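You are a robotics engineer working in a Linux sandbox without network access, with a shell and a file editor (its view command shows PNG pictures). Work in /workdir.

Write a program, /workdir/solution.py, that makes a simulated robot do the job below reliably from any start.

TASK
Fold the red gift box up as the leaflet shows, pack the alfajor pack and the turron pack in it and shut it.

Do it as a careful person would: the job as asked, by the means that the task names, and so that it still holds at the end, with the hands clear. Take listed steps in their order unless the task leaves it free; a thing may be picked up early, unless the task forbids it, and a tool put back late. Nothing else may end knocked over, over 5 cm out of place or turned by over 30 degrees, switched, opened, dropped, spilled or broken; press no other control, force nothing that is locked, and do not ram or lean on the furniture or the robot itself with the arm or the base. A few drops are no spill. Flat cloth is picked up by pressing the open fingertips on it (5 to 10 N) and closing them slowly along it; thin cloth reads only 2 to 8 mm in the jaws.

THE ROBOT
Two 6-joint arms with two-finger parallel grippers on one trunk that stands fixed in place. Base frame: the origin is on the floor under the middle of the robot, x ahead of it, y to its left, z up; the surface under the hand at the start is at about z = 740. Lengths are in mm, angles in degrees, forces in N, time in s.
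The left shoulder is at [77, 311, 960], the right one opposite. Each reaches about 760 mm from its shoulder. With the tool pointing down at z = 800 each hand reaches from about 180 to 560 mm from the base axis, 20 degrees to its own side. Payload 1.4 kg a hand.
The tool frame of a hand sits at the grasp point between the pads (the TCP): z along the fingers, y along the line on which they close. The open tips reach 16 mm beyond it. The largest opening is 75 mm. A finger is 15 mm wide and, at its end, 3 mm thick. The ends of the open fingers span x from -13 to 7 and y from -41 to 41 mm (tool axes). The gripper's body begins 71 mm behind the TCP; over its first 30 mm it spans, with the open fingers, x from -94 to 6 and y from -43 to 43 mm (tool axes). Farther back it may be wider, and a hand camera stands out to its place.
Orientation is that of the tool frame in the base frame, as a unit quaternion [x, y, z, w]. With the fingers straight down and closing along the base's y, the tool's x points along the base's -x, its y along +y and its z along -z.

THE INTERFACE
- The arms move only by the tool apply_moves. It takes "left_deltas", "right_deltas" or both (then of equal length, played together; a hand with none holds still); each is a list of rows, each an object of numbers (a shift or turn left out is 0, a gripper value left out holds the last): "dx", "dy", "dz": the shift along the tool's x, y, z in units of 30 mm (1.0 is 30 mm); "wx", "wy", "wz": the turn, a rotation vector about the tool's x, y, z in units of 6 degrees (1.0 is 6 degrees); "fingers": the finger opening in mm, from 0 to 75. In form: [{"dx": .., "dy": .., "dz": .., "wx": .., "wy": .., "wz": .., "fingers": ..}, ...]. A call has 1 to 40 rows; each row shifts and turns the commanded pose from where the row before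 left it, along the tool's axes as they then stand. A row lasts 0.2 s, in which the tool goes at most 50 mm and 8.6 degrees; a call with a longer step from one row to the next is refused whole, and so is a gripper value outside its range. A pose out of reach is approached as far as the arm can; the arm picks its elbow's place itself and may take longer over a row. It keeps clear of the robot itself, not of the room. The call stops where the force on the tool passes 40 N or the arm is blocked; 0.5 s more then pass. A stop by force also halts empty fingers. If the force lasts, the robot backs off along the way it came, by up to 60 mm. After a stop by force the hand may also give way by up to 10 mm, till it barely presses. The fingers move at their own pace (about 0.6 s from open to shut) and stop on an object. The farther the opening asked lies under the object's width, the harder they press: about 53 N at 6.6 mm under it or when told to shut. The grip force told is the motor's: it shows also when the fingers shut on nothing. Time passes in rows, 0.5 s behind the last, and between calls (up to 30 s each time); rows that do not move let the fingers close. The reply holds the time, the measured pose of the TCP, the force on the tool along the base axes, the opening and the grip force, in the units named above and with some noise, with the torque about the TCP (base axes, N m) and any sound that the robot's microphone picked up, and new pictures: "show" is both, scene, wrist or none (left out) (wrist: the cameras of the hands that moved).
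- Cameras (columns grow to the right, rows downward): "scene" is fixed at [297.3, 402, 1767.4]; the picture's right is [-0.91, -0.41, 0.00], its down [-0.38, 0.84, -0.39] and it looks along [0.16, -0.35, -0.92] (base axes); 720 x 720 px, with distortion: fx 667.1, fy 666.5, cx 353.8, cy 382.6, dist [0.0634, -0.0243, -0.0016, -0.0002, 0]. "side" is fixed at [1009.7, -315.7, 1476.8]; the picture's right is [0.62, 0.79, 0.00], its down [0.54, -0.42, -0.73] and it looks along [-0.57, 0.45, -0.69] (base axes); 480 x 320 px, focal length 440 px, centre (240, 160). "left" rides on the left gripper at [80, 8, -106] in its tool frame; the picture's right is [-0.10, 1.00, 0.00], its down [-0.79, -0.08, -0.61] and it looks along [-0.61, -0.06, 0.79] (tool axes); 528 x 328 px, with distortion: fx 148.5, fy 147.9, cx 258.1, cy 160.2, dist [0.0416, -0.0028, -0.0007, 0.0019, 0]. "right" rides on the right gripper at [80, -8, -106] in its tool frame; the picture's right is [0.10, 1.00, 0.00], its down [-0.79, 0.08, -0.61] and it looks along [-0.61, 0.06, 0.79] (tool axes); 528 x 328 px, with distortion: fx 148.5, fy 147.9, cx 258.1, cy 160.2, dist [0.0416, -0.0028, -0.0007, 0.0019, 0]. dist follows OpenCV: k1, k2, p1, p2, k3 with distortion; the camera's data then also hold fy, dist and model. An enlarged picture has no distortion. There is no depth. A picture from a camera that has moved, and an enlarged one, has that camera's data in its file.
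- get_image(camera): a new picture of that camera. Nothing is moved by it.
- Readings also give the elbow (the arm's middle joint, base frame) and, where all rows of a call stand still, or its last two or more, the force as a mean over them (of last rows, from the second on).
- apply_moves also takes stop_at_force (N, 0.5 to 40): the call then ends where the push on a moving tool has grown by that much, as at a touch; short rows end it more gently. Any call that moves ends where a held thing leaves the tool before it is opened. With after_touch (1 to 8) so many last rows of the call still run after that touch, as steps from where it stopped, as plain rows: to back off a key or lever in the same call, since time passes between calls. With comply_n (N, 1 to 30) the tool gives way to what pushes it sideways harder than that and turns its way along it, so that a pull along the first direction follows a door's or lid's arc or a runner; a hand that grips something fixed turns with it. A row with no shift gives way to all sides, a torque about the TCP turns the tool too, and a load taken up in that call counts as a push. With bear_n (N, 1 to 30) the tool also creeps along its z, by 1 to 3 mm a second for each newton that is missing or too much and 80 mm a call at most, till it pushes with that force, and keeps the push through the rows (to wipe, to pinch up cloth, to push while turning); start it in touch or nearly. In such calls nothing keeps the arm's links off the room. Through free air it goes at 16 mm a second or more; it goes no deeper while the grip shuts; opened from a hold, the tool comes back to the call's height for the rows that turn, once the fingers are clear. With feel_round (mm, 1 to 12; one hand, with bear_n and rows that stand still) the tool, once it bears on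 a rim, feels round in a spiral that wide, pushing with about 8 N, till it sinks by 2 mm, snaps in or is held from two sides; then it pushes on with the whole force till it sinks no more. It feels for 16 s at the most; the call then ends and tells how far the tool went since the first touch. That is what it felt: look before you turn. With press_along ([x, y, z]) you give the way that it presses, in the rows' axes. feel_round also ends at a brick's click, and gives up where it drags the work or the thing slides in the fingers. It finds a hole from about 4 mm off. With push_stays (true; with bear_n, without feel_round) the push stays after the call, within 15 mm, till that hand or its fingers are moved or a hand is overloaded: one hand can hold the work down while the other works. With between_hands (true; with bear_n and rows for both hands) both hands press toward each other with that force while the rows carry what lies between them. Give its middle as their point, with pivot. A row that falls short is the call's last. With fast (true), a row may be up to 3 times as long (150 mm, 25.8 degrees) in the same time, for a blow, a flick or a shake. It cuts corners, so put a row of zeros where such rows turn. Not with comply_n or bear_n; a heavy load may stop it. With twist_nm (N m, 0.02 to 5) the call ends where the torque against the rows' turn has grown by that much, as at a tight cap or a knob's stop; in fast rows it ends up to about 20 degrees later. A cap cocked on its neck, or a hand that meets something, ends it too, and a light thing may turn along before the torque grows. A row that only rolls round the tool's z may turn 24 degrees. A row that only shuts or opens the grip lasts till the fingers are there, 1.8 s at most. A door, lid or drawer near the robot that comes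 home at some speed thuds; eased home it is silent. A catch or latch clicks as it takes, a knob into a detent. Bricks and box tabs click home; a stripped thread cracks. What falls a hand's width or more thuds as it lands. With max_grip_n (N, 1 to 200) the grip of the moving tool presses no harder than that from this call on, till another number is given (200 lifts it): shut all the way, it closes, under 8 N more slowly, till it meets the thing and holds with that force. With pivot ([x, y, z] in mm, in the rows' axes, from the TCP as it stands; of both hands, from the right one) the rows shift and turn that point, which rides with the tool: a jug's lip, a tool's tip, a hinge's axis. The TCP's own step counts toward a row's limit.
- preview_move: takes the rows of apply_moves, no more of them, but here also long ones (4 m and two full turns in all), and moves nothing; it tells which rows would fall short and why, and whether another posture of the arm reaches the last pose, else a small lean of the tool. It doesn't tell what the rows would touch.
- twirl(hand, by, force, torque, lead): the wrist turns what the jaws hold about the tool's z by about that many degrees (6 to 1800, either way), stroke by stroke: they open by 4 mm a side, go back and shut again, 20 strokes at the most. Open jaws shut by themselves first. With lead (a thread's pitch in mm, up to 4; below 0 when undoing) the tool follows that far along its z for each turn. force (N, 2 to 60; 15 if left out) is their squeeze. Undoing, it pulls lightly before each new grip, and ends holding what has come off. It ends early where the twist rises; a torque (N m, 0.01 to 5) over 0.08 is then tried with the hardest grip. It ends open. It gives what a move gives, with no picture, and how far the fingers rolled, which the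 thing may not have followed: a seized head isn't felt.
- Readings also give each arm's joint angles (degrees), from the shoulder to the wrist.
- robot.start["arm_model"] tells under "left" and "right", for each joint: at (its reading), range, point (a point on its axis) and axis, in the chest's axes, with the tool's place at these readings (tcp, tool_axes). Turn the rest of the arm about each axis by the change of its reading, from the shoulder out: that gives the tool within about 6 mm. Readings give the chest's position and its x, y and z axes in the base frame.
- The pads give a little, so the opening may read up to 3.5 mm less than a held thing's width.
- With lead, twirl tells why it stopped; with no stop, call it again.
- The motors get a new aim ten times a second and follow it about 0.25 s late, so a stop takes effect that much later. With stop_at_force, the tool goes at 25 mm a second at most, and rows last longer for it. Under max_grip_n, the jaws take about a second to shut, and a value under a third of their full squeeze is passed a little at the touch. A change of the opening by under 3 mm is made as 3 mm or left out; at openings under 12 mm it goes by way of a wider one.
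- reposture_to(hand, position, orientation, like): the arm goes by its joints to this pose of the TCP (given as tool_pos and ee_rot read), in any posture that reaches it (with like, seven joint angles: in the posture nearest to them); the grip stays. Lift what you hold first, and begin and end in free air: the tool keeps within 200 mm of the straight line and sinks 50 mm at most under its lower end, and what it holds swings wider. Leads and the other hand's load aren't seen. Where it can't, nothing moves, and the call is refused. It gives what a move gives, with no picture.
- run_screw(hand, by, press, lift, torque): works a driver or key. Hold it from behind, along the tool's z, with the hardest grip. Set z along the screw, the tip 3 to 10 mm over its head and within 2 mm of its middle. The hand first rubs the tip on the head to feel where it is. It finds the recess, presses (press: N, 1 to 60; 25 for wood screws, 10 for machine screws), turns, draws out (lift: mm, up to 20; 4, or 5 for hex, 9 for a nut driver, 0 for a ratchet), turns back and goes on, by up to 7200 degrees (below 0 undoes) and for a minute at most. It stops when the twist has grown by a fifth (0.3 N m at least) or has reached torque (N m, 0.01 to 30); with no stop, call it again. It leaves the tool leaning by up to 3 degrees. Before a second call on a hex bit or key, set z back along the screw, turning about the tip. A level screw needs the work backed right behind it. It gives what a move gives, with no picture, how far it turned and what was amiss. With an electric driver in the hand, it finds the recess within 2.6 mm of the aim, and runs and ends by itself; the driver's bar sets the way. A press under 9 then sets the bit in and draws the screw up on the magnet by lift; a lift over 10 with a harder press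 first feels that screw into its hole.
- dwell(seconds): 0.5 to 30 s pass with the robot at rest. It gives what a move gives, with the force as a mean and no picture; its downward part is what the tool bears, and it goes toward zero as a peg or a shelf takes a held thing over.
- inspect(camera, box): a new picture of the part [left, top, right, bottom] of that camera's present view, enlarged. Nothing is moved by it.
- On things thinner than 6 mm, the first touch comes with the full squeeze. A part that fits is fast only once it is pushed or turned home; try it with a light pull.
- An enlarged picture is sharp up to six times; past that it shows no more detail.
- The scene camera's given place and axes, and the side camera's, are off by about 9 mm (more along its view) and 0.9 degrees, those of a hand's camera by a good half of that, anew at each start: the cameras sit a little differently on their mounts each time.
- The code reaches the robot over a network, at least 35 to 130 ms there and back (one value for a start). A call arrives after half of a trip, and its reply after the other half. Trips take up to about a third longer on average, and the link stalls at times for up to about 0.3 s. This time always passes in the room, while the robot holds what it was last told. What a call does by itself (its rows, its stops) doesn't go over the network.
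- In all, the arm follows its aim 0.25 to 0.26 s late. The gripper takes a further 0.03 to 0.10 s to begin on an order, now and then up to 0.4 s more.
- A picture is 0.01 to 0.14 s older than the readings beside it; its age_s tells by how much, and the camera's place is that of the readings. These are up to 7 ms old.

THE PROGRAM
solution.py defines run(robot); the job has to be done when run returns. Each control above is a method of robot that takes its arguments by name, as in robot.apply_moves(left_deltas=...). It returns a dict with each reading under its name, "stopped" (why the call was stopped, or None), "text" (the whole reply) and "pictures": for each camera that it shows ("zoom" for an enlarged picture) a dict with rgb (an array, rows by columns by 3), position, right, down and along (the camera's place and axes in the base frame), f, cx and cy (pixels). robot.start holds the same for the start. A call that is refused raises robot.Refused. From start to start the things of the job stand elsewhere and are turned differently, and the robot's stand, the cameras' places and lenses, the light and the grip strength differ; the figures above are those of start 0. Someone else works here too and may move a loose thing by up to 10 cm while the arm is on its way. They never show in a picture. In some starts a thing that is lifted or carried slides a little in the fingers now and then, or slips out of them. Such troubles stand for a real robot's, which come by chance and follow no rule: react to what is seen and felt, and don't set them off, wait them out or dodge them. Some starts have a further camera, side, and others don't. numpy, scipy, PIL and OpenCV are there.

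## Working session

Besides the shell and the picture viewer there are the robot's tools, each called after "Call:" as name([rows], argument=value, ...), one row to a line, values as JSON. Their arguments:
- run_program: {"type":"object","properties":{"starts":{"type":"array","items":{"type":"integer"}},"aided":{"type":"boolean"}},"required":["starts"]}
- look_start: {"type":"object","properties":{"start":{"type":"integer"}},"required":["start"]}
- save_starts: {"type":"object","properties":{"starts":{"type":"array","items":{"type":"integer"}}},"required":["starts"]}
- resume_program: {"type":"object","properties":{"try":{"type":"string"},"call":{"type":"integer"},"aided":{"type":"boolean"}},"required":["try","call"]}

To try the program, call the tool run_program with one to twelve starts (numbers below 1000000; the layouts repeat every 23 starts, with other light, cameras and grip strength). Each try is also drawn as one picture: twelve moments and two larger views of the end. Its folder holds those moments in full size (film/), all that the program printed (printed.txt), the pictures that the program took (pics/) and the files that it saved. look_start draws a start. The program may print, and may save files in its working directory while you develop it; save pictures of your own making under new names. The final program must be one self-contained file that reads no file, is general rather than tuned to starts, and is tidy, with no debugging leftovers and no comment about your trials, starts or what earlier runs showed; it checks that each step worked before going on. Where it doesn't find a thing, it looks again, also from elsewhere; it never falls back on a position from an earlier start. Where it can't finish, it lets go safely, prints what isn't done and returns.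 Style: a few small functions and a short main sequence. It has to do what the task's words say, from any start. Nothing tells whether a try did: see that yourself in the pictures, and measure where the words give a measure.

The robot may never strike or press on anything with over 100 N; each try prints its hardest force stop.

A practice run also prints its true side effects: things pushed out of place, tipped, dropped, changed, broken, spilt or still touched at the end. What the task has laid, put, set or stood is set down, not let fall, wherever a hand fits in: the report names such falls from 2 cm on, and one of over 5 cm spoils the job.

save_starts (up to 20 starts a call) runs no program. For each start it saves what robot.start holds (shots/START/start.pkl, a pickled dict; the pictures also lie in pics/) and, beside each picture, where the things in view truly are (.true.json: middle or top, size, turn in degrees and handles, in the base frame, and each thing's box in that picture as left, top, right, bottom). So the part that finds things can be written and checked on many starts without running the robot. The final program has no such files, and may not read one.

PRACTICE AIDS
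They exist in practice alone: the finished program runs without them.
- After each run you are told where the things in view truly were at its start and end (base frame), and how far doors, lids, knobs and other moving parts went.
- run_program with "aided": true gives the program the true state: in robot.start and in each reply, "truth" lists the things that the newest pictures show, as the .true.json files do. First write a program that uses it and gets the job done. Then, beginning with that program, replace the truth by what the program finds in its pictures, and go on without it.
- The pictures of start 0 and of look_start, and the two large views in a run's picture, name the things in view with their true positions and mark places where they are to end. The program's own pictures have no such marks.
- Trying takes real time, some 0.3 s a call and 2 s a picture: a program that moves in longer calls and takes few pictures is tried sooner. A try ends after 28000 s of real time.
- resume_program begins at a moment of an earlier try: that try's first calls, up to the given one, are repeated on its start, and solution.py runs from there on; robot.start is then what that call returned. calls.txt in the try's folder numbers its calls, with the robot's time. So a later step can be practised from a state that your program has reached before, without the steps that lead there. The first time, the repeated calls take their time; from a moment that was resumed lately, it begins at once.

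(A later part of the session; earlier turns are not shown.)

```bash
cd /workdir && ls && wc -l src/*.py && cat src/a_geo.py src/c_arm.py
```

```text
build.py
cal0.pkl
cal13.pkl
cal18.pkl
clear_rows.pkl
clr.py
dev.py
ed.py
err.py
exp.py
fake.py
fitclear.py
fitclear2.py
fitk.py
kin.py
layouts.pkl
lg.sh
lib0.py
load.py
montage.py
ov.sh
packs.pkl
pics
pin.py
runs
shots
solution.py
src
src_050
src_053
start0
t.py
t1.py
t10.py
t11.py
t12.py
t13.py
t14.py
t15.py
t16.py
t17.py
t18.py
t19.py
t2.py
t20.py
t21.py
t22.py
t23.py
t24.py
t25.py
t26.py
t27.py
t28.py
t29.py
t3.py
t30.py
t31.py
t32.py
t33.py
t34.py
t35.py
t36.py
t4.py
t5.py
t6.py
t7.py
t8.py
t9.py
util.py
v
vis.py
x_pinch.py
  133 src/a_geo.py
  226 src/b_vis.py
  205 src/c_arm.py
  214 src/d_job.py
  414 src/e_fold.py
   87 src/f_pack.py
  132 src/g_lid.py
   58 src/z_main.py
 1469 total
"""Fold the red gift box as its leaflet shows, pack the alfajor and the turron in it and shut it."""
import re
from contextlib import suppress
from itertools import product, zip_longest
from typing import NamedTuple

import cv2
import numpy as np
from scipy.ndimage import map_coordinates
from scipy.optimize import least_squares
from scipy.signal import fftconvolve
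from scipy.spatial import cKDTree
from scipy.spatial.transform import Rotation

TABLE = 740.0
CARD = 3.0
X, Y, Z = np.eye(3)


class Failed(Exception):
    """A step did not work and the job cannot go on."""


# ---------------------------------------------------------------- poses (4 x 4 matrices, mm and degrees)

def sin(degrees):
    return np.sin(np.radians(degrees))


def cos(degrees):
    return np.cos(np.radians(degrees))


def unit(v):
    return np.asarray(v, float) / np.linalg.norm(v)


def pose(shift=(0, 0, 0), turn=(0, 0, 0)):
    T = np.eye(4)
    T[:3, :3] = cv2.Rodrigues(np.radians(np.asarray(turn, float)))[0]
    T[:3, 3] = shift
    return T


def about(point, turn):
    """A turn round an axis through the point."""
    return pose(point, turn) @ pose(-np.asarray(point, float))


def on_table(x, y, yaw):
    return pose((x, y, TABLE), yaw * Z)


def place(T, points):
    return np.asarray(points, float) @ T[:3, :3].T + T[:3, 3]


def step(A, B):
    """Shift and turn from A to B, in A's axes."""
    D = inv(A) @ B
    return D[:3, 3], Rotation.from_matrix(D[:3, :3]).as_rotvec(degrees=True)


def yaw_of(T):
    return np.degrees(np.arctan2(T[1, 0], T[0, 0]))


def is_near(A, B, slack):
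    """Whether two poses are within so many millimetres, and a quarter as many degrees, of each other."""
    return (np.linalg.norm(step(A, B), axis=1) < (slack, slack / 4)).all()


def wrap(angle):
    return (angle + 180) % 360 - 180


def first_good(options, merit, enough):
    """The first option with enough merit, else the one with the most."""
    best = (-np.inf, None)
    for option in options:
        best = max(best, (merit(option), option), key=lambda rated: rated[0])
        if best[0] >= enough:
            break
    return best[1]


inv = np.linalg.inv


# ---------------------------------------------------------------- the box
# Box axes: origin under the middle of the floor, x along its length, y toward the lid, z up.
# A panel is (parent, point on its crease, way it points when flat, outline on the flat blank).

def mirrored(half):
    return half + [(-x, y) for x, y in reversed(half)]


def make_panels():
    wall = [(90.8, 59), (90.8, 124)]
    ear = [(90, 62.7), (144.7, 62.7), (144.7, 105.8), (120.3, 119.7), (90, 121.8)]
    wing = [(82, 125.8), (96, 130.5), (109.4, 138.2), (123.5, 153.6), (137.4, 176), (137.4, 212), (82, 231.3)]
    panels = {
        "floor": (None, (0, 0), Y, mirrored([(93.2, -59), (93.2, 59)])),
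        "front": ("floor", (0, -59), -Y, mirrored([(x, -y) for x, y in wall] + [(10.6, -124), (7.5, -116.5), (1, -113.5)])),
        "back": ("floor", (0, 59), Y, mirrored(wall)),
        "lid": ("back", (0, 124.2), Y, mirrored([(82.4, 124.2), (82.4, 238.8)])),
        "flap": ("lid", (0, 239), Y, mirrored([(77.1, 239), (77.1, 275), (74.3, 286), (66.5, 293.8), (54.5, 296.4)])),
    }
    for name, s in (("left", -1), ("right", 1)):
        for part, parent, crease, outline in (
                ("front ear", "front", 90, [(x, -y) for x, y in ear]),
                ("back ear", "back", 90, ear),
                ("outer", "floor", 93.2, [(93.2, -60.3), (158.6, -60.3), (158.6, 60.3), (93.2, 60.3)]),
                ("top", name + " outer", 158.3, [(158.3, -56.4), (165.1, -56.1), (165.1, 56.1), (158.3, 56.4)]),
                ("inner", name + " top", 165.1, [(165.1, -56.1), (228, -53), (228, 53), (165.1, 56.1)]),
                ("wing", "lid", 82, wing)):
            panels[f"{name} {part}"] = (parent, (s * crease, 0), s * X, [(s * x, y) for x, y in outline])
    return panels


PANELS = make_panels()
OUTLINES = {name: np.array([(x, y, CARD / 2) for x, y in panel[3]]) for name, panel in PANELS.items()}
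BLANK = np.concatenate(list(OUTLINES.values()))


def fold(box, angles):
    """Where each panel of the flat blank gets to, with the box at this pose and these creases bent."""
    frames = {None: box}
    for name, (parent, crease, way, _) in PANELS.items():
        frames[name] = frames[parent]
        if angles.get(name):
            frames[name] = frames[parent] @ about((*crease, CARD / 2), angles[name] * np.array([way[1], -way[0], 0]))
    return frames


# ---------------------------------------------------------------- the arms

LINKS = np.array([(20, 0, 0), (0, 0, 264), (-60, 0, 245), (0, 0, 74), (0, 0, 0), (44, 0, 166.3)])
AXES = np.array([Z, Y, Y, Y, X, Z])
LIMITS = np.array([(-148, -88, 30, -88, -88, -118), (148, 118, 175, 88, 88, 118)])
SPRINGS = np.array([235, 265, 235, 18.5, 18.5, 18.5]) * 1e3  # N mm per radian
UNREAD_SPRINGS = np.repeat([1100e3, 250e3], 3)  # the part of that give which the readings do not show
ERROR_SIZES = np.repeat([3, 3, 20, 2, 6, 1], 3)  # of the joints' zeros, the shoulder's pose and the camera's mount
BODY = [*product((-95, -44, 7), (-47, 0, 47), [-60]), *product([101], (-21, 21), (-106, -134))]  # the gripper's outermost points
HAND = BODY + [*product((-74, -14, 45), [0], [-120]), (-44, 0, -166), *product([0], (-30, 0, 30), (16, -20)), *product([-45], (-40, 40), [-30])]
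SLOW, STEADY, FAST = 6, 25, 100  # mm a row


class Goal(NamedTuple):
    """A true pose of the tool, the fingers' opening, and the force that the tips are to put on something at this y of the tool."""
    pose: np.ndarray
    fingers: float = None
    force: np.ndarray = np.zeros(3)
    finger: float = 0


def tool(tip, along, bulge, finger=0):
    """The tool with its tip at a point; finger is the y of that point on the tool, bulge the way its body stands out."""
    z = unit(along)
    y = unit(np.cross(bulge, z))
    T = pose(tip)
    T[:3, :3] = np.c_[np.cross(y, z), y, z]
    return T @ pose((-1, -finger, -16))


def tip_height(T, opening):
    corners = [(x, y * (opening / 2 + 2.5), 16) for x in (-5, 7) for y in (-1, 1)]
    return place(T, corners)[:, 2].min() - TABLE


def resting(T, opening, height):
    """The pose shifted so that the lowest corner of the fingertips is this high above the table."""
    return pose((height - tip_height(T, opening)) * Z) @ T


def raised(T, by):
    return pose(by * Z) @ T


class Arm:
    """An arm's kinematics, with the errors by which its true poses differ from the ones it reads."""

    def __init__(self, name, side):
        self.name, self.side = name, side
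        self.shoulder = np.array([60, 300 * side, 960])
        self.errors = np.zeros(18)
        self.drop = 0
        self.command = self.read = self.force = self.opening = None

    def take(self, reading):
        self.read = pose(reading[self.name + "_tool_pos"])
        self.read[:3, :3] = Rotation.from_quat(reading[self.name + "_ee_rot"]).as_matrix()
        self.force = np.array(reading[self.name + "_contact_force"])
        self.opening = reading[self.name + "_gripper_width"]

    def chain(self, joints):
        """The frames of the six joints and of the tool."""
        frames = [pose(self.shoulder)]
        for angle, axis, link in zip(joints, AXES, LINKS):
            frames.append(frames[-1] @ pose(turn=angle * axis) @ pose(link))
        return frames

    def joints(self, T):
        """The joint angles that give this pose; not numbers if it is out of reach."""
        wrist = place(T, -LINKS[5]) - self.shoulder
        bearing = np.degrees(np.arctan2(wrist[1], wrist[0]))
        pitch, roll, spin = Rotation.from_matrix((pose(turn=-bearing * Z) @ T)[:3, :3]).as_euler("YXZ", degrees=True)
        pitch = (pitch + 30) % 360 - 30
        out, up = np.hypot(*wrist[:2]) - 20 - 74 * sin(pitch), wrist[2] - 74 * cos(pitch)
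        upper, fore = np.linalg.norm(LINKS[1:3], axis=1)
        bend = (out ** 2 + up ** 2 - upper ** 2 - fore ** 2) / (2 * upper * fore)
        bend = np.arccos(bend) if abs(bend) < 1 else np.nan
        lift = np.degrees(np.arctan2(out, up) - np.arctan2(fore * np.sin(bend), upper + fore * np.cos(bend)))
        elbow = np.degrees(bend + np.arctan2(60, 245))
        return np.array([bearing, lift, elbow, pitch - lift - elbow, roll, spin])

    def base(self):
        return pose(self.errors[6:9] - self.drop * Z) @ about(self.shoulder, self.errors[9:12])

    def give(self, joints, force, springs, finger=0):
        """How far the soft joints give to a force on the fingertips."""
        *frames, end = self.chain(joints)
        levers = [np.cross(F[:3, :3] @ axis, place(end, (0, finger, 16)) - F[:3, 3]) for F, axis in zip(frames, AXES)]
        return np.degrees(np.array(levers) @ force / springs)

    def placed(self, joints):
        """The tool's true pose at these readings of the joints."""
        return self.base() @ self.chain(joints + self.errors[:6])[-1]

    def true(self, read=None, force=np.zeros(3)):
        joints = self.joints(self.read if read is None else read)
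        return self.placed(joints + self.give(joints, force, UNREAD_SPRINGS))

    def aim(self, goal):
        """The joint angles to ask for, with the lead that the goal's force needs."""
        joints = self.joints(inv(self.base()) @ goal.pose)
        return joints if np.isnan(joints).any() else joints - self.errors[:6] + self.give(joints, goal.force, SPRINGS, goal.finger)

    def room(self, goal):
        """The degrees that the joints have left, or the millimetres that the hand has, at this goal or the worst of these goals."""
        if not isinstance(goal, Goal):
            return min(map(self.room, goal))
        joints = self.aim(goal)
        clear = place(goal.pose, BODY)[:, 2].min() - TABLE + 4
        return np.nan_to_num(np.min([*joints - LIMITS[0], *LIMITS[1] - joints, clear]), nan=-90)

    def rows(self, goal, count):
        """Rows that take the command to the goal, by the joints."""
        if self.room(goal) < 0:
            raise Failed(f"the {self.name} hand cannot reach {goal.pose[:3, 3].round()}")
        poses = [self.chain(q)[-1] for q in np.linspace(self.joints(self.command), self.aim(goal), count + 1)]
        steps = [step(A, B) for A, B in zip(poses, poses[1:])]
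        fingers = {} if goal.fingers is None else {"fingers": float(goal.fingers)}
        return [dict(zip(("dx", "dy", "dz", "wx", "wy", "wz"), np.r_[shift / 30, turn / 6].tolist()), **fingers)
                for shift, turn in steps], poses[-1]

    def row_count(self, goal, pace):
        rows, _ = self.rows(goal, 4)
        sizes = np.linalg.norm(np.array([list(row.values())[:6] for row in rows]).reshape(-1, 2, 3), axis=2) * (30, 6)
        return max(1, int(np.ceil(4 * (sizes / (pace, np.interp(pace, (SLOW, STEADY, FAST), (4, 7, 20)))).max() - 0.01)))

    def parked(self, eye):
        """A pose at the robot's side, in which the hand does not hide the middle of the table from a camera at eye."""
        def aside(goal):
            rays = place(goal.pose, HAND) - eye
            return np.linalg.norm(eye + rays * (TABLE - eye[2]) / rays[:, 2:] - (430, 130, TABLE), axis=1).min()

        ways = [np.array([cos(bearing), self.side * sin(bearing), 0]) for bearing in (47, 70, 95)]
        return first_good((Goal(tool(self.shoulder + 250 * way, -Z, way)) for way in ways), aside, 280)


class Rig:
    """Both arms and the cameras."""

    def __init__(self, robot):
        self.robot = robot
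        self.troubles = Failed, robot.Refused
        self.arms = self.left, self.right = Arm("left", 1), Arm("right", -1)
        self.scene_pose = None
        self.clicks = 0
        self.take(robot.start, rebase=True)

    def take(self, reading, rebase=False):
        self.clicks += reading["text"].count("click")
        for arm in self.arms:
            arm.take(reading)
            if rebase:
                arm.command = arm.read

    def move(self, paths, pace=STEADY, holding=True, **options):
        """Take the arms through their goals, in step with each other.

        A move that is cut short has failed, unless the hands hold nothing and only let card slip from between the fingers.
        """
        rows, legs_done = {arm: [] for arm in paths}, []
        for done, goals in enumerate(zip_longest(*paths.values())):
            legs = [(arm, goal) for arm, goal in zip(paths, goals) if goal]
            count = max(arm.row_count(goal, pace) for arm, goal in legs)
            legs_done += [done] * count
            for arm, goal in legs:
                more, arm.command = arm.rows(goal, count)
                rows[arm] += more
        total = len(legs_done)
        for first in range(0, total, 40):
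            deltas = {arm.name + "_deltas": (rows[arm] + [{"dx": 0}] * total)[first:min(first + 40, total)] for arm in paths}
            reply = self.robot.apply_moves(**deltas, fast=pace > STEADY, **options)
            short = reply["stopped"] or "short by" in reply["text"] and "a pose was out of reach"
            self.take(reply, rebase=short)
            dev.moved(self, paths, reply)  #D
            slipped = re.search(r"row (\d+).*held thing left", short or "")
            if slipped and not holding:
                done = legs_done[min(total, first + int(slipped[1])) - 1]
                return self.move({arm: path[done:] or path[-1:] for arm, path in paths.items()}, pace, holding, **options)
            if short:
                raise Failed("a move was cut short: " + short)

    def wait(self, seconds):
        self.take(self.robot.dwell(seconds=seconds))

    def picture(self, camera):
        """A view with the pose that the robot states for it."""
        reply = self.robot.get_image(camera=camera)
        dev.saw(reply)  #D
        return View(reply["pictures"][camera])

    def scene_view(self):
        view = self.picture("scene")
        view.pose = self.scene_pose
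        return view

    def hand_view(self, arm):
        view = self.picture(arm.name)
        view.pose = camera_pose(arm, arm.read, view.pose)
        return view


def camera_pose(arm, read, stated):
    return arm.true(read) @ inv(read) @ stated @ pose(arm.errors[12:15], arm.errors[15:])
```

```bash
cd /workdir && cat src/d_job.py src/z_main.py
```

```text
# ---------------------------------------------------------------- keeping track of the box

class Job:
    """The robot, and what is known of the box and of the room round it."""

    def __init__(self, robot):
        self.rig = Rig(robot)
        self.box = None
        self.angles = {}
        self.loose = []  # the creases whose angles are measured at each look
        self.near = self.far = self.right = None


def fit_box(views, box, angles, free, spread, reaches):
    """The box's pose and the angles of its free creases that fit the views, and how many edge points agree."""
    def state(x):
        return box @ pose((x[0], x[1], 0), x[2] * Z), {**angles, **dict(zip(free, x[3:]))}

    start = [0, 0, 0] + [angles.get(name, 0) for name in free]
    x, points = fit_edges(views, lambda x: fold(*state(x)), start, np.array([spread, spread, spread / 3] + [15] * len(free)), reaches)
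    return *state(x), sum(points)


def locate(job, arms=(), free=()):
    """Look where the box is and how far some creases are bent; returns how far it lay from where it was thought to be."""
    before, view = job.box, job.rig.scene_view()
    guesses = (before, match_box(view, before, job.angles, yaw_of(before) + np.arange(-88, 89, 4)))
    fits = [fit_box([view], box, match_angles([view], box, job.angles, free), free, 10, (10, 5, 2)) for box in guesses]
    job.box, job.angles, points = fits[fits[1][2] > fits[0][2] + 25]
    dev.log("  scene fit", job.box[:2, 3], round(yaw_of(job.box), 1), [f[2] for f in fits], {k: round(job.angles[k]) for k in free})  #D
    if arms:
        views = [job.rig.hand_view(arm) for arm in arms]
        dev.keep(job, arms, views)  #D
        job.box, job.angles, more = fit_box(views, job.box, job.angles, free, 2, (5, 3, 2))
        points += more
        dev.log("  hand fit", job.box[:2, 3], round(yaw_of(job.box), 1), more, {k: round(job.angles[k]) for k in free})  #D
    if points < 30 and (view.cover(fold(job.box, job.angles)) * view.card).sum() < 0:
        raise Failed("the box is not to be seen")
    return np.linalg.norm(place(before, OUTLINES["floor"]) - place(job.box, OUTLINES["floor"]), axis=1).max()


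def within_reach(arm, paths, enough=12):
    """The first of these paths for which the joints have enough room, else the one with the most."""
    return first_good(paths, arm.room, enough)


def lifted(arm, goal, by):
    """The goal raised, with the hand leaning out from the shoulder where it would not reach otherwise."""
    T = raised(goal.pose, by)
    axis = unit(np.cross(T[:3, 3] - arm.shoulder, Z))
    return within_reach(arm, (Goal(about(T[:3, 3], lean * axis) @ T, goal.fingers) for lean in (0, by / 8, by / 4)), 4)


def route(job, arm, goal):
    """A way up, across and down to the goal that keeps the hand as clear of the box and of the table as its reach allows."""
    frames = fold(on_table(0, 0, 0) if job.box is None else job.box, job.angles)
    card = cKDTree(np.concatenate([place(frames[name], np.linspace(rim[::2, 0], OUTLINES[name].mean(0), 5).reshape(-1, 3)) for name, rim in RIMS.items()]))

    def merit(way):
        if arm.room(way) < 0:
            return -1e9
        stops = [arm.joints(arm.command), *map(arm.aim, way)]
        joints = [q for a, b in zip(stops, stops[1:]) for q in np.linspace(a, b, 2 + int(abs(b - a).max() / 3))[1:]]
        hand = np.concatenate([place(arm.placed(q), HAND) for q in joints])
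        gaps = np.minimum(card.query(hand, distance_upper_bound=30)[0], hand[:, 2] - TABLE - 25)
        return -((30 - gaps).clip(0) ** 2).sum()

    ups = [lifted(arm, Goal(arm.true()), by) for by in (0, 50, 110, 190)]
    downs = [lifted(arm, goal, by) for by in (60, 25, 0, 120, 200)]
    return first_good(([up, down, goal] for down in downs for up in ups), merit, -1)


def go(job, goals):
    job.rig.move({arm: route(job, arm, goal) for arm, goal in goals.items()}, FAST)


def park(job, *arms):
    go(job, {arm: arm.parked(job.rig.scene_pose[:3, 3]) for arm in arms})


def survey(job):
    """Find the blank and the bare table round it."""
    rig = job.rig
    rig.scene_pose = rig.picture("scene").pose
    park(job, *rig.arms)
    view = rig.scene_view()
    job.box = find_blank(view)
    rig.scene_pose = view.pose
    job.near, job.far, job.right = free_room(view, job.box)
    dev.log("box", job.box[:2, 3], round(yaw_of(job.box)), "room", job.near, job.far, job.right)  #D


def viewpoint(arm, target, forward, sideways, spin):
    """A pose from which the hand's camera sees the target; the leans and the spin count from the way out of the shoulder."""
    out = unit((target - arm.shoulder) * (1, 1, 0))
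    T = pose(turn=arm.side * sideways * out + forward * np.cross(out, Z)) @ pose(turn=arm.side * spin * Z) @ tool((0, 0, 0), -Z, out)
    sight = T[:3, :3] @ (-0.6, 0, 0.8)
    T[:3, 3] = target + 120 * Z - 130 * sight * (1, 1, 0)
    return within_reach(arm, [Goal(pose(-back * out) @ T, 75) for back in range(0, 400, 20)], 6)


def calibrate(job, arm):
    """Work out an arm's errors from its camera's views of the flat blank."""
    rig, shots = job.rig, []
    for lean in ((0, 0, 0), (0, -38, -10), (20, -30, -70), (30, 0, -40), (25, 15, 30), (0, 25, 85), (-5, -15, 50)):
        goal = viewpoint(arm, np.maximum(place(job.box, (0, 50, 0)), (430, 0, 0)), *lean)
        rig.move({arm: [goal, goal]}, FAST)
        view = rig.picture(arm.name)
        shots.append((view, arm.read, view.pose))
    park(job, arm)
    if locate(job) > 2:
        return False
    frames = fold(job.box, {})

    def model(errors):
        arm.errors = errors
        for view, read, stated in shots:
            view.pose = camera_pose(arm, read, stated)
        return frames

    arm.errors, points = fit_edges([shot[0] for shot in shots], model, np.zeros(18), ERROR_SIZES, (28, 20, 12, 6, 3, 2))
    dev.log("calibrated", arm.name, arm.errors, points)  #D
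    return min(points) > 50


def learn_arms(job):
    for arm in job.rig.arms:
        if not any(calibrate(job, arm) for _ in range(3)):
            raise Failed(f"the {arm.name} hand's camera does not agree with the arm")


# ---------------------------------------------------------------- sliding the flat blank

HUB = np.array([0, 52, 0])  # the blank lies within 252 mm of this point
SPOTS = [(s * x, y, 0) for s in (-1, 1) for x, y in ((196, 0), (126, 0), (116, -90), (116, 90), (108, 190), (45, 267), (55, -92), (45, 180))]


def pressing(arm, point, force):
    """The shut fingertips on the card at this point, leaning as the reach asks."""
    out = (point - arm.shoulder) * (1, 1, 0)
    lean = np.interp(np.linalg.norm(out), (400, 640), (0, 45))
    return Goal(resting(tool(point, sin(lean) * unit(out) - cos(lean) * Z, out), 0, CARD), 0, force)


def press(job, goals):
    """Set the fingertips down and press, in stages; where they come to rest tells how far off each arm's height is."""
    for _ in range(3):
        drops = np.array([arm.drop for arm in goals])
        job.rig.move({arm: [Goal(raised(goal.pose, height), goal.fingers) for height in (6, 0)] for arm, goal in goals.items()}, 10)
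        for share in (0.4, 0.8, 1):
            job.rig.move({arm: [goal._replace(force=share * goal.force)] for arm, goal in goals.items()})
            for arm, goal in goals.items():
                arm.drop += (place(arm.true(force=arm.force), 16 * Z) - place(goal.pose, 16 * Z))[2]
        dev.log("  drop", [round(arm.drop, 1) for arm in goals])  #D
        if abs(drops - [arm.drop for arm in goals]).max() < 4:
            return


def slide_course(job, target):
    """Poses for the blank: to where it has room to turn, round, and on to the target."""
    start, turn = job.box, wrap(yaw_of(target) - yaw_of(job.box))
    hub = place(target, HUB)
    if abs(turn) > 25:
        hub[:2] = min(hub[0], job.far - 258), max(hub[1], job.right + 258)
    stops = [np.r_[place(start, HUB)[:2], 0], np.r_[hub[:2], 0], np.r_[hub[:2], turn], np.r_[place(target, HUB)[:2], turn]]
    course = [x for a, b in zip(stops, stops[1:]) for x in np.linspace(a, b, 1 + round(abs((b - a) / (20, 20, 6)).max()))[1:]]
    return [start] + [on_table(x, y, yaw_of(start) + yaw) @ pose(-HUB) for x, y, yaw in course]


def best_stroke(job, course):
    """The two spots by which the hands can take the blank farthest along its course, as their tracks."""
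    tracks = [np.array([place(box, spot) for box in course]) for spot in SPOTS]

    def can_press(arm, track):
        reach = np.linalg.norm((track - arm.shoulder)[:, :2], axis=1)
        return (reach > 200) & (reach < 640) & (track[:, 0] > max(job.near + 20, 230))

    def merit(pair):
        left, right = pair
        apart = np.linalg.norm(left[0] - right[0])
        good = can_press(job.rig.left, left) & can_press(job.rig.right, right) & (left[:, 1] - right[:, 1] > 110)
        return int(np.cumprod(good).sum()) * (apart > 290), apart

    pair = max(((left, right) for left in tracks for right in tracks), key=merit)
    return [track[:merit(pair)[0]] for track in pair]


def slide_blank(job, target):
    """Slide the flat blank to the target under the fingertips of both hands."""
    rig = job.rig
    for _ in range(8):
        locate(job)
        course = slide_course(job, target)
        if is_near(job.box, target, 26):
            return
        tracks = dict(zip(rig.arms, best_stroke(job, course)))
        count = len(tracks[rig.left])
        dev.log("stroke", count, "of", len(course), [place(inv(job.box), t[:1]) for t in tracks.values()])  #D
        if count < 2:
            break
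        go(job, {arm: Goal(raised(pressing(arm, track[0], 0).pose, 25), 0) for arm, track in tracks.items()})
        if locate(job) < 12:
            press(job, {arm: pressing(arm, track[0], -8 * Z) for arm, track in tracks.items()})
            rig.move({arm: [pressing(arm, b, 4 * unit(b - a) - 8 * Z) for a, b in zip(track, track[1:])] for arm, track in tracks.items()})
            job.box = course[count - 1]
        rig.move({arm: [Goal(raised(arm.true(), height)) for height in (10, 90)] for arm in rig.arms})
    raise Failed("the flat box could not be slid into reach")


def lay_out(job):
    """Lay the blank with its lid to the left, where each hand gets at one of the long walls."""
    slide_blank(job, on_table(min(max(400, job.near + 125), job.far - 245), max(90, job.right + 165), 10))


# ---------------------------------------------------------------- the job

def clear_hands(job):
    """Open the hands, draw them back along their fingers and park them, as far as each of these can be done."""
    rig = job.rig
    with suppress(*rig.troubles):
        rig.move({arm: [Goal(arm.true(), min(75, arm.opening + 15))] for arm in rig.arms}, holding=False, max_grip_n=200)
    for arm in rig.arms:
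        with suppress(*rig.troubles):
            rig.move({arm: within_reach(arm, [[Goal(arm.true() @ pose(-back * Z))] for back in (60, 30, 0)], 1)}, holding=False)
        with suppress(*rig.troubles):
            park(job, arm)


def attempt(job, action, tries=3):
    """Do a step, and begin it anew if it goes wrong. Returns what went wrong last, if it never worked."""
    for again in range(tries):
        try:
            if again and job.box is not None:
                locate(job, [], job.loose)
            return action(job)
        except job.rig.troubles as trouble:
            dev.log("FAILED", action.__name__, trouble)  #D
            reason = str(trouble)
            if action.__name__ not in dev.retry: return reason  #D
            clear_hands(job)
    return reason


def run(robot):
    robot = dev.wrap(robot)  #D
    job = Job(robot)
    steps = [("finding the box", survey),
             ("calibrating the arms", learn_arms),
             ("loosening the front wall", loosen_front),
             ("loosening the tuck flap", loosen_flap),
             ("raising the back wall", raise_back_wall),
             ("raising the front wall", raise_front_wall),
             ("folding the left ears", fold_left_ears),
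             ("folding the right ears", fold_right_ears),
             ("closing the right side", close_right_side),
             ("closing the left side", close_left_side),
             ("packing the alfajor", pack_alfajor),
             ("packing the turron", pack_turron),
             ("folding the tuck flap", fold_flap),
             ("folding the wings", fold_wings),
             ("leading the wings in", lead_wings_in),
             ("shutting the lid", shut_lid)]
    steps = dev.begin(job, [(f.__name__, f) for _, f in steps])  #D
    for done, (name, action) in enumerate(steps):
        dev.save(name, job)  #D
        trouble = attempt(job, action)
        if trouble:
            print(f"Stopped while {name}: {trouble}. Not done: {', '.join(name for name, _ in steps[done:])}.")
            return
    dev.save("end", job)  #D
```

```bash
cd /workdir && cat src/e_fold.py
```

```text
# ---------------------------------------------------------------- bending creases

class Touch(NamedTuple):
    """A fingertip's place in the plane across a crease: out along the flat panel and up from its underside.

    The fingers point in, slope degrees below the flat panel; aside is how far that fingertip lies outside the tool's axis,
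    and shift moves it along the crease.
    """
    out: float
    up: float
    slope: float
    force: tuple = (0, 0)
    fingers: float = 0
    aside: float = 0
    shift: float = 0


def across(job, arm, panel, offset, legs, least=0):
    """Goals for lists of touches, offset along a panel's crease. The hand leans along the crease as little as its reach allows."""
    parent, crease, way, _ = PANELS[panel]
    frame = fold(job.box, job.angles)[parent]
    origin = place(frame, (*crease, 0) + offset * abs(np.cross(Z, way)))
    out, up = frame[:3, :3] @ way, frame[:3, 2]
    side = np.cross(up, out)
    side *= np.sign(side @ (origin - arm.shoulder))
    choices = sorted(product(range(0, 49, 12), range(least, 49, 12)), key=sum)

    def goal(touch, leans):
        lean = np.interp(touch.slope, (20, 50), leans)
        along = -cos(lean) * (cos(touch.slope) * out + sin(touch.slope) * up) + sin(lean) * side
        tip = origin + touch.shift * side + touch.out * out + (touch.up + 6 * sin(lean) * sin(touch.slope)) * up
        finger = np.sign(np.cross(side, -up) @ out) * touch.aside
        return Goal(tool(tip, along, side, finger), touch.fingers, touch.force[0] * out + touch.force[1] * up, finger)

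    return within_reach(arm, ([[goal(touch, leans) for touch in leg] for leg in legs] for leans in choices))


def pushing(angle, radius, slope, force=2):
    """The shut fingertips behind a panel that is bent by this angle."""
    return Touch(radius * cos(angle) + 4 * sin(angle), radius * sin(angle) - 4 * cos(angle) + CARD / 2, slope,
                 (-force * sin(angle), force * cos(angle)))


def hover(job, plan, height=50, eyes=()):
    """Bring the hands over the first goals that plan() gives, and follow the box if it is no longer there."""
    for _ in range(3):
        go(job, {arm: Goal(raised(goal.pose, height), goal.fingers) for arm, goal in plan().items()})
        if locate(job, eyes, job.loose) < 15:
            return
    raise Failed("the box does not stay in its place")


def let_go(job, arm, height=90):
    T = arm.true()
    job.rig.move({arm: [Goal(raised(T, 8)), Goal(raised(T, height))]})


def pinch_up(job, panel, offset, length, angle=55):
    """Bend a flat panel open with one hand: a fingertip bears down on the crease, the other grips the edge, and the hand tilts."""
    rig, arm, width = job.rig, job.rig.left, length + 10

    def tilted(by, fingers=length - 16, force=22):
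        return Touch(-2.5, CARD, 87.5 + by, (0, -force - by / 8), fingers, -max(fingers, length - 3) / 2 - 1.2 - 2 * cos(by))

    def plan():
        return across(job, arm, panel, offset, [
            [tilted(tilt, width)],
            [tilted(tilt + by) for by in (0, 0, 0, 0.7, 1.4, 2.2, 3, 5, 7)],
            [*map(tilted, np.linspace(11, angle, 10))]])

    for tilt in (1, 0.3, 1.7, 1, 0.3, 1.7):
        hover(job, lambda: {arm: plan()[0][0]}, 30, [arm])
        (down,), *bend = plan()
        press(job, {arm: down})
        for leg in bend:
            if arm.opening > length - 11:
                rig.move({arm: leg}, SLOW, holding=False, max_grip_n=11)
        held, T = arm.opening > length - 11, arm.true(force=arm.force)
        dev.snap(rig, "left")  #D
        rig.move({arm: [Goal(T, width), Goal(raised(T, 20)), Goal(raised(T, 70))]}, max_grip_n=200)
        if held:
            job.angles[panel] = 26
            return
    raise Failed(f"the {panel} slipped off the fingertip")


def crease(job, arm, path, back, seconds=6):
    """Push a panel along the path, give its crease time to set, and ease off along the way back."""
    job.rig.move({arm: path}, 15, holding=arm.opening > 1)
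    dev.zoom(job.rig, job.box[:3, 3], 260)  #D
    job.rig.wait(seconds)
    job.rig.move({arm: back})


def loosen_front(job):
    lay_out(job)
    park(job, job.rig.right)
    pinch_up(job, "front", -25, 65)


def loosen_flap(job):
    pinch_up(job, "flap", 0, 57.4)


def raise_back_wall(job):
    """The right hand holds the floor down. The left swings the lid up taut by its flap, then pushes the wall itself over."""
    left, right = job.rig.arms

    def holding():
        return across(job, right, "front", 0, [[Touch(-34, CARD + 2, 46, (0, -16))]])[0][0]

    def by_flap(angle, pull=0, fingers=0, depth=33):
        slope = max(38, angle - 14)
        return Touch(180 * cos(angle) + depth * cos(slope), 180 * sin(angle) + depth * sin(slope) + CARD / 2, slope,
                     (pull * cos(angle), pull * sin(angle)), fingers)

    def plan():
        return across(job, left, "back", 0, [
            [by_flap(0, 0, 44, 70), by_flap(0, 0, 44), by_flap(0)],
            [by_flap(angle, 4.5) for angle in range(5, 106, 10)],
            [by_flap(90, 2), by_flap(75, 1), by_flap(62), by_flap(62, 0, 40), by_flap(60, 0, 40, 80)]])

    hover(job, lambda: {right: holding(), left: plan()[0][0]})
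    press(job, {right: holding()})
    grip, swing, back = plan()
    job.rig.move({left: grip})
    if left.opening < 1:
        raise Failed("the flap is not between the fingers")
    crease(job, left, swing, back, 3)
    arc = [pushing(angle, 55, slope, 3) for angle, slope in ((50, 14), (65, 20), (80, 32), (95, 44), (110, 48), (125, 52), (140, 55))]
    under, push, back = across(job, left, "back", 0, [
        [Touch(215, 165, 35), Touch(150, 85, 15), Touch(60, 40, 14)], arc, arc[-2:2:-1] + [Touch(20, 58, 40), Touch(150, 110, 50)]])
    job.rig.move({left: under})
    crease(job, left, push, back)
    job.angles.update(back=80, flap=0)
    job.loose = ["back"]
    locate(job, free=["back", "lid", "flap"])
    let_go(job, right)
    if job.angles["back"] < 60:
        raise Failed("the back wall does not stand")


def raise_front_wall(job):
    left, right = job.rig.arms

    def holding():
        return Goal(resting(job.box @ tool((-25, 21, 0), (sin(18), 0, -cos(18)), X), 0, CARD), 0, -14 * Z)

    arc = [pushing(angle, 52, 48, 1 + angle / 50) for angle in range(20, 141, 15)]
    above, push, back = across(job, right, "front", -25, [
        [Touch(80, 60, 48)], [Touch(80, 35, 48), Touch(77, 5, 48), Touch(54, 5, 48)] + arc, arc[-3:2:-2] + [Touch(60, 70, 48)]])
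    job.rig.move({left: [Goal(job.box @ tool(tip, X - Z, X)) for tip in ((30, 230, 260), (30, 0, 260))]}, FAST)
    job.rig.move({left: [Goal(raised(holding().pose, 30))], right: above}, FAST)
    press(job, {left: holding()})
    crease(job, right, push, back)
    job.angles["front"] = 79
    locate(job, free=["front"])
    if job.angles["front"] < 55:
        raise Failed("the front wall does not stand")
    job.angles["front"] = 79
    let_go(job, left, 200)
    park(job, right)


# ---------------------------------------------------------------- ears and side walls

def outward(arm):
    """The side of the box, along its x, that is this arm's once the lid stands away from the robot."""
    return -arm.side


def by_front_wall(job, course, seconds=0):
    """Grip the front wall with the left hand and take the box along the two lists of poses that course() gives, resting between them."""
    arm = job.rig.left

    def legs(lean):
        grip = fold(np.eye(4), job.angles)["front"] @ tool((-24, -90, CARD / 2), (sin(lean), cos(lean), 0), X)
        there, back = course()
        end = (there + back)[-1]
        return [[Goal(job.box @ grip @ pose(-55 * Z), 54), Goal(job.box @ grip, 54), Goal(job.box @ grip, 0)],
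                [Goal(box @ grip, 0) for box in there],
                [Goal(box @ grip, 0) for box in back]
                + [Goal(end @ grip, 30), Goal(end @ grip @ pose(-52 * Z), 30), Goal(end @ pose(-40 * Y) @ grip @ pose(-68 * Z), 30)]]

    def plan():
        return within_reach(arm, map(legs, (0, 15, 30, 45, -15)))

    hover(job, lambda: {arm: plan()[0][0]}, 0, [arm])
    (grip, there, back), end = plan(), sum(course(), [])[-1]
    job.rig.move({arm: grip})
    if arm.opening < 1:
        raise Failed("the front wall is not between the fingers")
    crease(job, arm, there, back, seconds)
    job.box = end


def sliding(start, target):
    turn = wrap(yaw_of(target) - yaw_of(start))
    return [on_table(*(start + k * (target - start))[:2, 3], yaw_of(start) + k * turn) for k in np.linspace(0, 1, 8)]


def rolling(box, side):
    """Poses that tip the box onto a flat side wall, which bends that wall's crease, and poses that set it back."""
    poses = [box @ about((side * 93.2, 0, 0), side * angle * Y) for angle in range(0, 61, 10)]
    return poses, poses[::-1]


def station(job, y, room):
    """A place for the box with its lid away from the robot and this much room to the right; moved to the left, it turns to the robot."""
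    further = np.clip(job.right + room - y, 0, 125)
    return on_table(min(435, job.far - 215), y + further, further / 14 - 85)


def bring_to(job, target, slack=20):
    """Slide the standing box to the target, unless it is there."""
    def course():
        aside = on_table(job.box[0, 3], target[1, 3], yaw_of(job.box))
        return sliding(job.box, aside)[1::3] + sliding(aside, target)[1::2], []

    locate(job, [], job.loose)
    if not is_near(job.box, target, slack):
        park(job, *job.rig.arms)
        by_front_wall(job, course, 0.5)
        park(job, job.rig.left)


def sweep(job, arm, wall):
    """Goals for a fingertip to push an ear round by its far end, so that its wall stays put, and goals to leave it."""
    s, ear = outward(arm), f"{arm.name} {wall} ear"

    def legs(slopes, skews):
        def behind(angle, out=0, gap=3, force=1):
            frame = fold(job.box, {**job.angles, ear: angle})[ear]
            tip = place(frame, (s * (np.interp(angle, (10, 50), (138, 134)) + out), PANELS[wall][2][1] * np.interp(angle, (70, 135), (95, 82)), -gap))
            slope, skew = np.interp(angle, (20, 90), slopes), np.interp(angle, (20, 110), skews)
            return Goal(tool(tip, job.box[:3, :3] @ (-s * cos(slope) * cos(skew), cos(slope) * sin(skew), -sin(slope)), Z), 0, force * frame[:3, 2])

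        return ([behind(0, 20, 20, 0), behind(0, 0, 20, 0), behind(0), *map(behind, np.linspace(12, 135, 10))],
                [behind(105), behind(75, 0, 12, 0), behind(60, 5, 50, 0)])

    if wall == "back":
        return within_reach(arm, (legs((38, 38), (skew, skew)) for skew in (32, 42)), 6)
    return within_reach(arm, (legs((45, slope), (first, last)) for last, slope, first in product((10, 20), (45, 56, 66), (10, 20, 30))))


def fold_ears(job, arm, helper):
    """Sweep both ears of the arm's side in, while the helper pins the other side wall to the table."""
    ears = [f"{arm.name} {wall} ear" for wall in ("front", "back")]

    def holding():
        return pressing(helper, place(job.box, (outward(helper) * 185, -10, 0)), -14 * Z)

    bring_to(job, station(job, 130, 245), 30)
    hover(job, lambda: {arm: sweep(job, arm, "front")[0][0], helper: holding()}, 30, [arm])
    press(job, {helper: holding()})
    for wall, ear in zip(("front", "back"), ears):
        crease(job, arm, *sweep(job, arm, wall), 4)
        job.angles[ear] = 77
    job.angles["front"] = 75
    let_go(job, helper, 60)
    job.rig.move({arm: [Goal(raised(sweep(job, arm, "front")[0][0].pose, 30))]})
    locate(job, [arm], ["back"] + ears)
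    let_go(job, arm, 40)
    if min(job.angles[ear] for ear in ears) < 40:
        raise Failed("an ear is not folded in")
    job.angles.update(dict.fromkeys(ears, 77))


def fold_left_ears(job):
    fold_ears(job, job.rig.left, job.rig.right)


def fold_right_ears(job):
    fold_ears(job, job.rig.right, job.rig.left)
    park(job, job.rig.right)


def side_legs(job, arm):
    """Goals to get under a side wall, to push it up and begin to roll it, and to roll its inner wall down inside."""
    def fork(top, roll, reach, force=0):
        """One fingertip behind the outer wall, the other on the inner wall; that and the narrow top are rolled over by these angles."""
        inward = 6.8 * sin(top) + reach * sin(roll) - 1.5 * cos(roll) + 3
        up = 66.6 + 6.8 * cos(top) + reach * cos(roll) + 1.5 * sin(roll)
        low = min(52, up - 0.5)
        span = np.hypot(inward, up - low)
        return Touch(3, low, np.degrees(np.arctan2(inward, up - low)), (0, -force), span, span / 2, np.interp(roll, (30, 90), (0, 32)))

    return across(job, arm, arm.name + " outer", -8, [
        [Touch(148, 40, 35), Touch(135, 33, 35), Touch(102, 34, 33)],
        [Touch(80, 41, 28), Touch(62, 45, 25), pushing(48, 64, 22), pushing(62, 60, 18), pushing(74, 56, 14), pushing(86, 52, 10, 1),
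         Touch(3, 52, 10, (0, 0), 36, 18), *(fork(roll / 2, roll, 57 - roll / 4, 4 * sin(roll) ** 2) for roll in range(15, 91, 15))],
        [fork(70, 90, 22, 4), fork(90, 100, 13, 4), fork(105, 118, 13, 5), fork(105, 138, 20, 4), fork(100, 152, 34, 3), fork(95, 156, 54, 3),
         fork(90, 180, 50)]], 48)


def lock_side(job, arm, roll_in):
    """Roll the inner wall in and squeeze it flat; then, with a light grip, press on its top with the palm till the tabs click."""
    rig, clicks = job.rig, job.rig.clicks

    def astride(height, fingers=0, force=0):
        return Goal(job.box @ tool((outward(arm) * 89.8, 24, height), (0, sin(48), -cos(48)), Y), fingers, -force * Z)

    rig.move({arm: roll_in[:-1]}, SLOW, holding=False, max_grip_n=25)
    dev.snap(rig, "left")  #D
    for _ in range(2):
        if rig.clicks == clicks:
            rig.move({arm: [astride(20)] * 4}, SLOW, holding=False, max_grip_n=200)
            dev.snap(rig, "left")  #D
            rig.move({arm: [astride(20)] * 3}, SLOW, holding=False, max_grip_n=3)
        for force in range(0, 37, 3):
            if rig.clicks > clicks or arm.force[2] > 34:
                break
            rig.move({arm: [astride(15, 0, force)]}, SLOW, holding=False)
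    rig.move({arm: [astride(20), astride(20, 30), astride(20, 30), astride(100, 30)]}, holding=False, max_grip_n=200)
    dev.snap(rig, "left")  #D
    if rig.clicks == clicks:
        raise Failed("the tabs did not click home")
    job.angles.update({f"{arm.name} {part}": 90 for part in ("outer", "top", "inner", "front ear", "back ear")}, back=89, front=89)


def draw_upright(job, *walls):
    """The left hand lays a finger's long edge on the top corner of each wall's left ear and draws it in; it keeps hold of the last.

    Returns the goals by which the hand can leave.
    """
    arm = job.rig.left

    def legs(skew):
        def on_ear(wall, angle, lift=0, force=0):
            side = PANELS[wall][2][1]
            corner = -94, side * (43 + 60.7 * cos(angle) - 30.3 * sin(angle)), CARD / 2 + 60.7 * sin(angle) + 30.3 * cos(angle) + lift
            return Goal(job.box @ tool(corner, (cos(41), skew, -sin(41)), -Z) @ pose((40, 0, 39)), 20, -force * Z)

        def draw(wall, start):
            return [on_ear(wall, start, 14), on_ear(wall, start), *(on_ear(wall, angle, 0, 10) for angle in np.linspace(start, 96, 8))]

        above = [Goal(job.box @ tool((-115, -20, 170), (cos(45), skew, -sin(45)), bulge), 20) for bulge in (Z, -Z)]
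        return [above + [on_ear("front", 80, 25)], *(draw(wall, job.angles[wall]) for wall in walls)]

    above, *draws = within_reach(arm, map(legs, (0.1, 0.2, 0, 0.3, -0.1)), 6)
    job.rig.move({arm: above}, FAST)
    for wall, draw in zip(walls, draws):
        job.rig.move({arm: [Goal(raised(arm.true(), 12)), *draw]}, 12, holding=False)
        dev.snap(job.rig, "left")  #D
        if arm.force[2] < 4:
            raise Failed(f"the finger missed the {wall} wall's ear")
        job.angles[wall] = 80
    return above[1::-1]


def loosen_side(job, arm, target):
    """Take the box to the target and tip it onto the arm's side wall, till that stands off the table."""
    def course():
        over, back = rolling(target, outward(arm))
        return sliding(job.box, target)[1::2] + over, back

    wall = arm.name + " outer"
    for _ in range(3):
        by_front_wall(job, course, 3)
        job.angles[wall] = 29
        locate(job, [], job.loose + [wall])
        if job.angles[wall] > 22:
            return
    raise Failed(f"the {arm.name} side wall does not stand off the table")


def close_right_side(job):
    """The inner wall only clears the ears while the long walls stand upright, which the left hand sees to."""
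    rig = job.rig
    left, right = rig.arms

    def holding(back=0):
        return Goal(resting(job.box @ tool((-20, 0, 0), (sin(36), 0, -cos(36)), X), 0, CARD) @ pose(-back * Z), 0, -14 * Z * (not back))

    bring_to(job, station(job, 130, 245), 30)
    away = draw_upright(job, "back")
    let_go(job, left, 25)
    rig.move({left: away}, FAST)
    loosen_side(job, right, station(job, 130, 245))
    hover(job, lambda: {right: side_legs(job, right)[0][0], left: holding(80)}, 10, [right])
    under, over, roll_in = side_legs(job, right)
    rig.move({right: under})
    press(job, {left: holding()})
    rig.move({right: over}, 12, holding=False)
    dev.zoom(job.rig, job.box[:3, 3], 200)  #D
    rig.move({left: [Goal(raised(holding(back).pose, 6)) for back in (1, 90)]})
    away = draw_upright(job, "front", "back")
    lock_side(job, right, roll_in)
    job.loose = []
    let_go(job, left, 25)
    rig.move({left: away}, FAST)
    park(job, right)


def close_left_side(job):
    """The right hand holds the box by the side that is done."""
    rig = job.rig
    left, right = rig.arms

    def on_wall(height, fingers, force=0):
        return Goal(job.box @ tool((89.8, -12, height), (0, sin(33), -cos(33)), Y), fingers, -force * Z)

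    job.angles.update({"left front ear": 85, "left back ear": 85})
    loosen_side(job, left, station(job, 60, 120))
    hover(job, lambda: {left: side_legs(job, left)[0][0], right: on_wall(80, 40)}, 10, rig.arms)
    under, over, roll_in = side_legs(job, left)
    rig.move({left: under, right: [on_wall(80, 40), on_wall(44, 40), on_wall(44, 0), on_wall(44, 0, 8)]})
    rig.move({left: over}, 12, holding=False)
    lock_side(job, left, roll_in)
    rig.move({right: [on_wall(44, 36), on_wall(130, 36)]})
    park(job, *rig.arms)
    job.loose = ["lid"]
```

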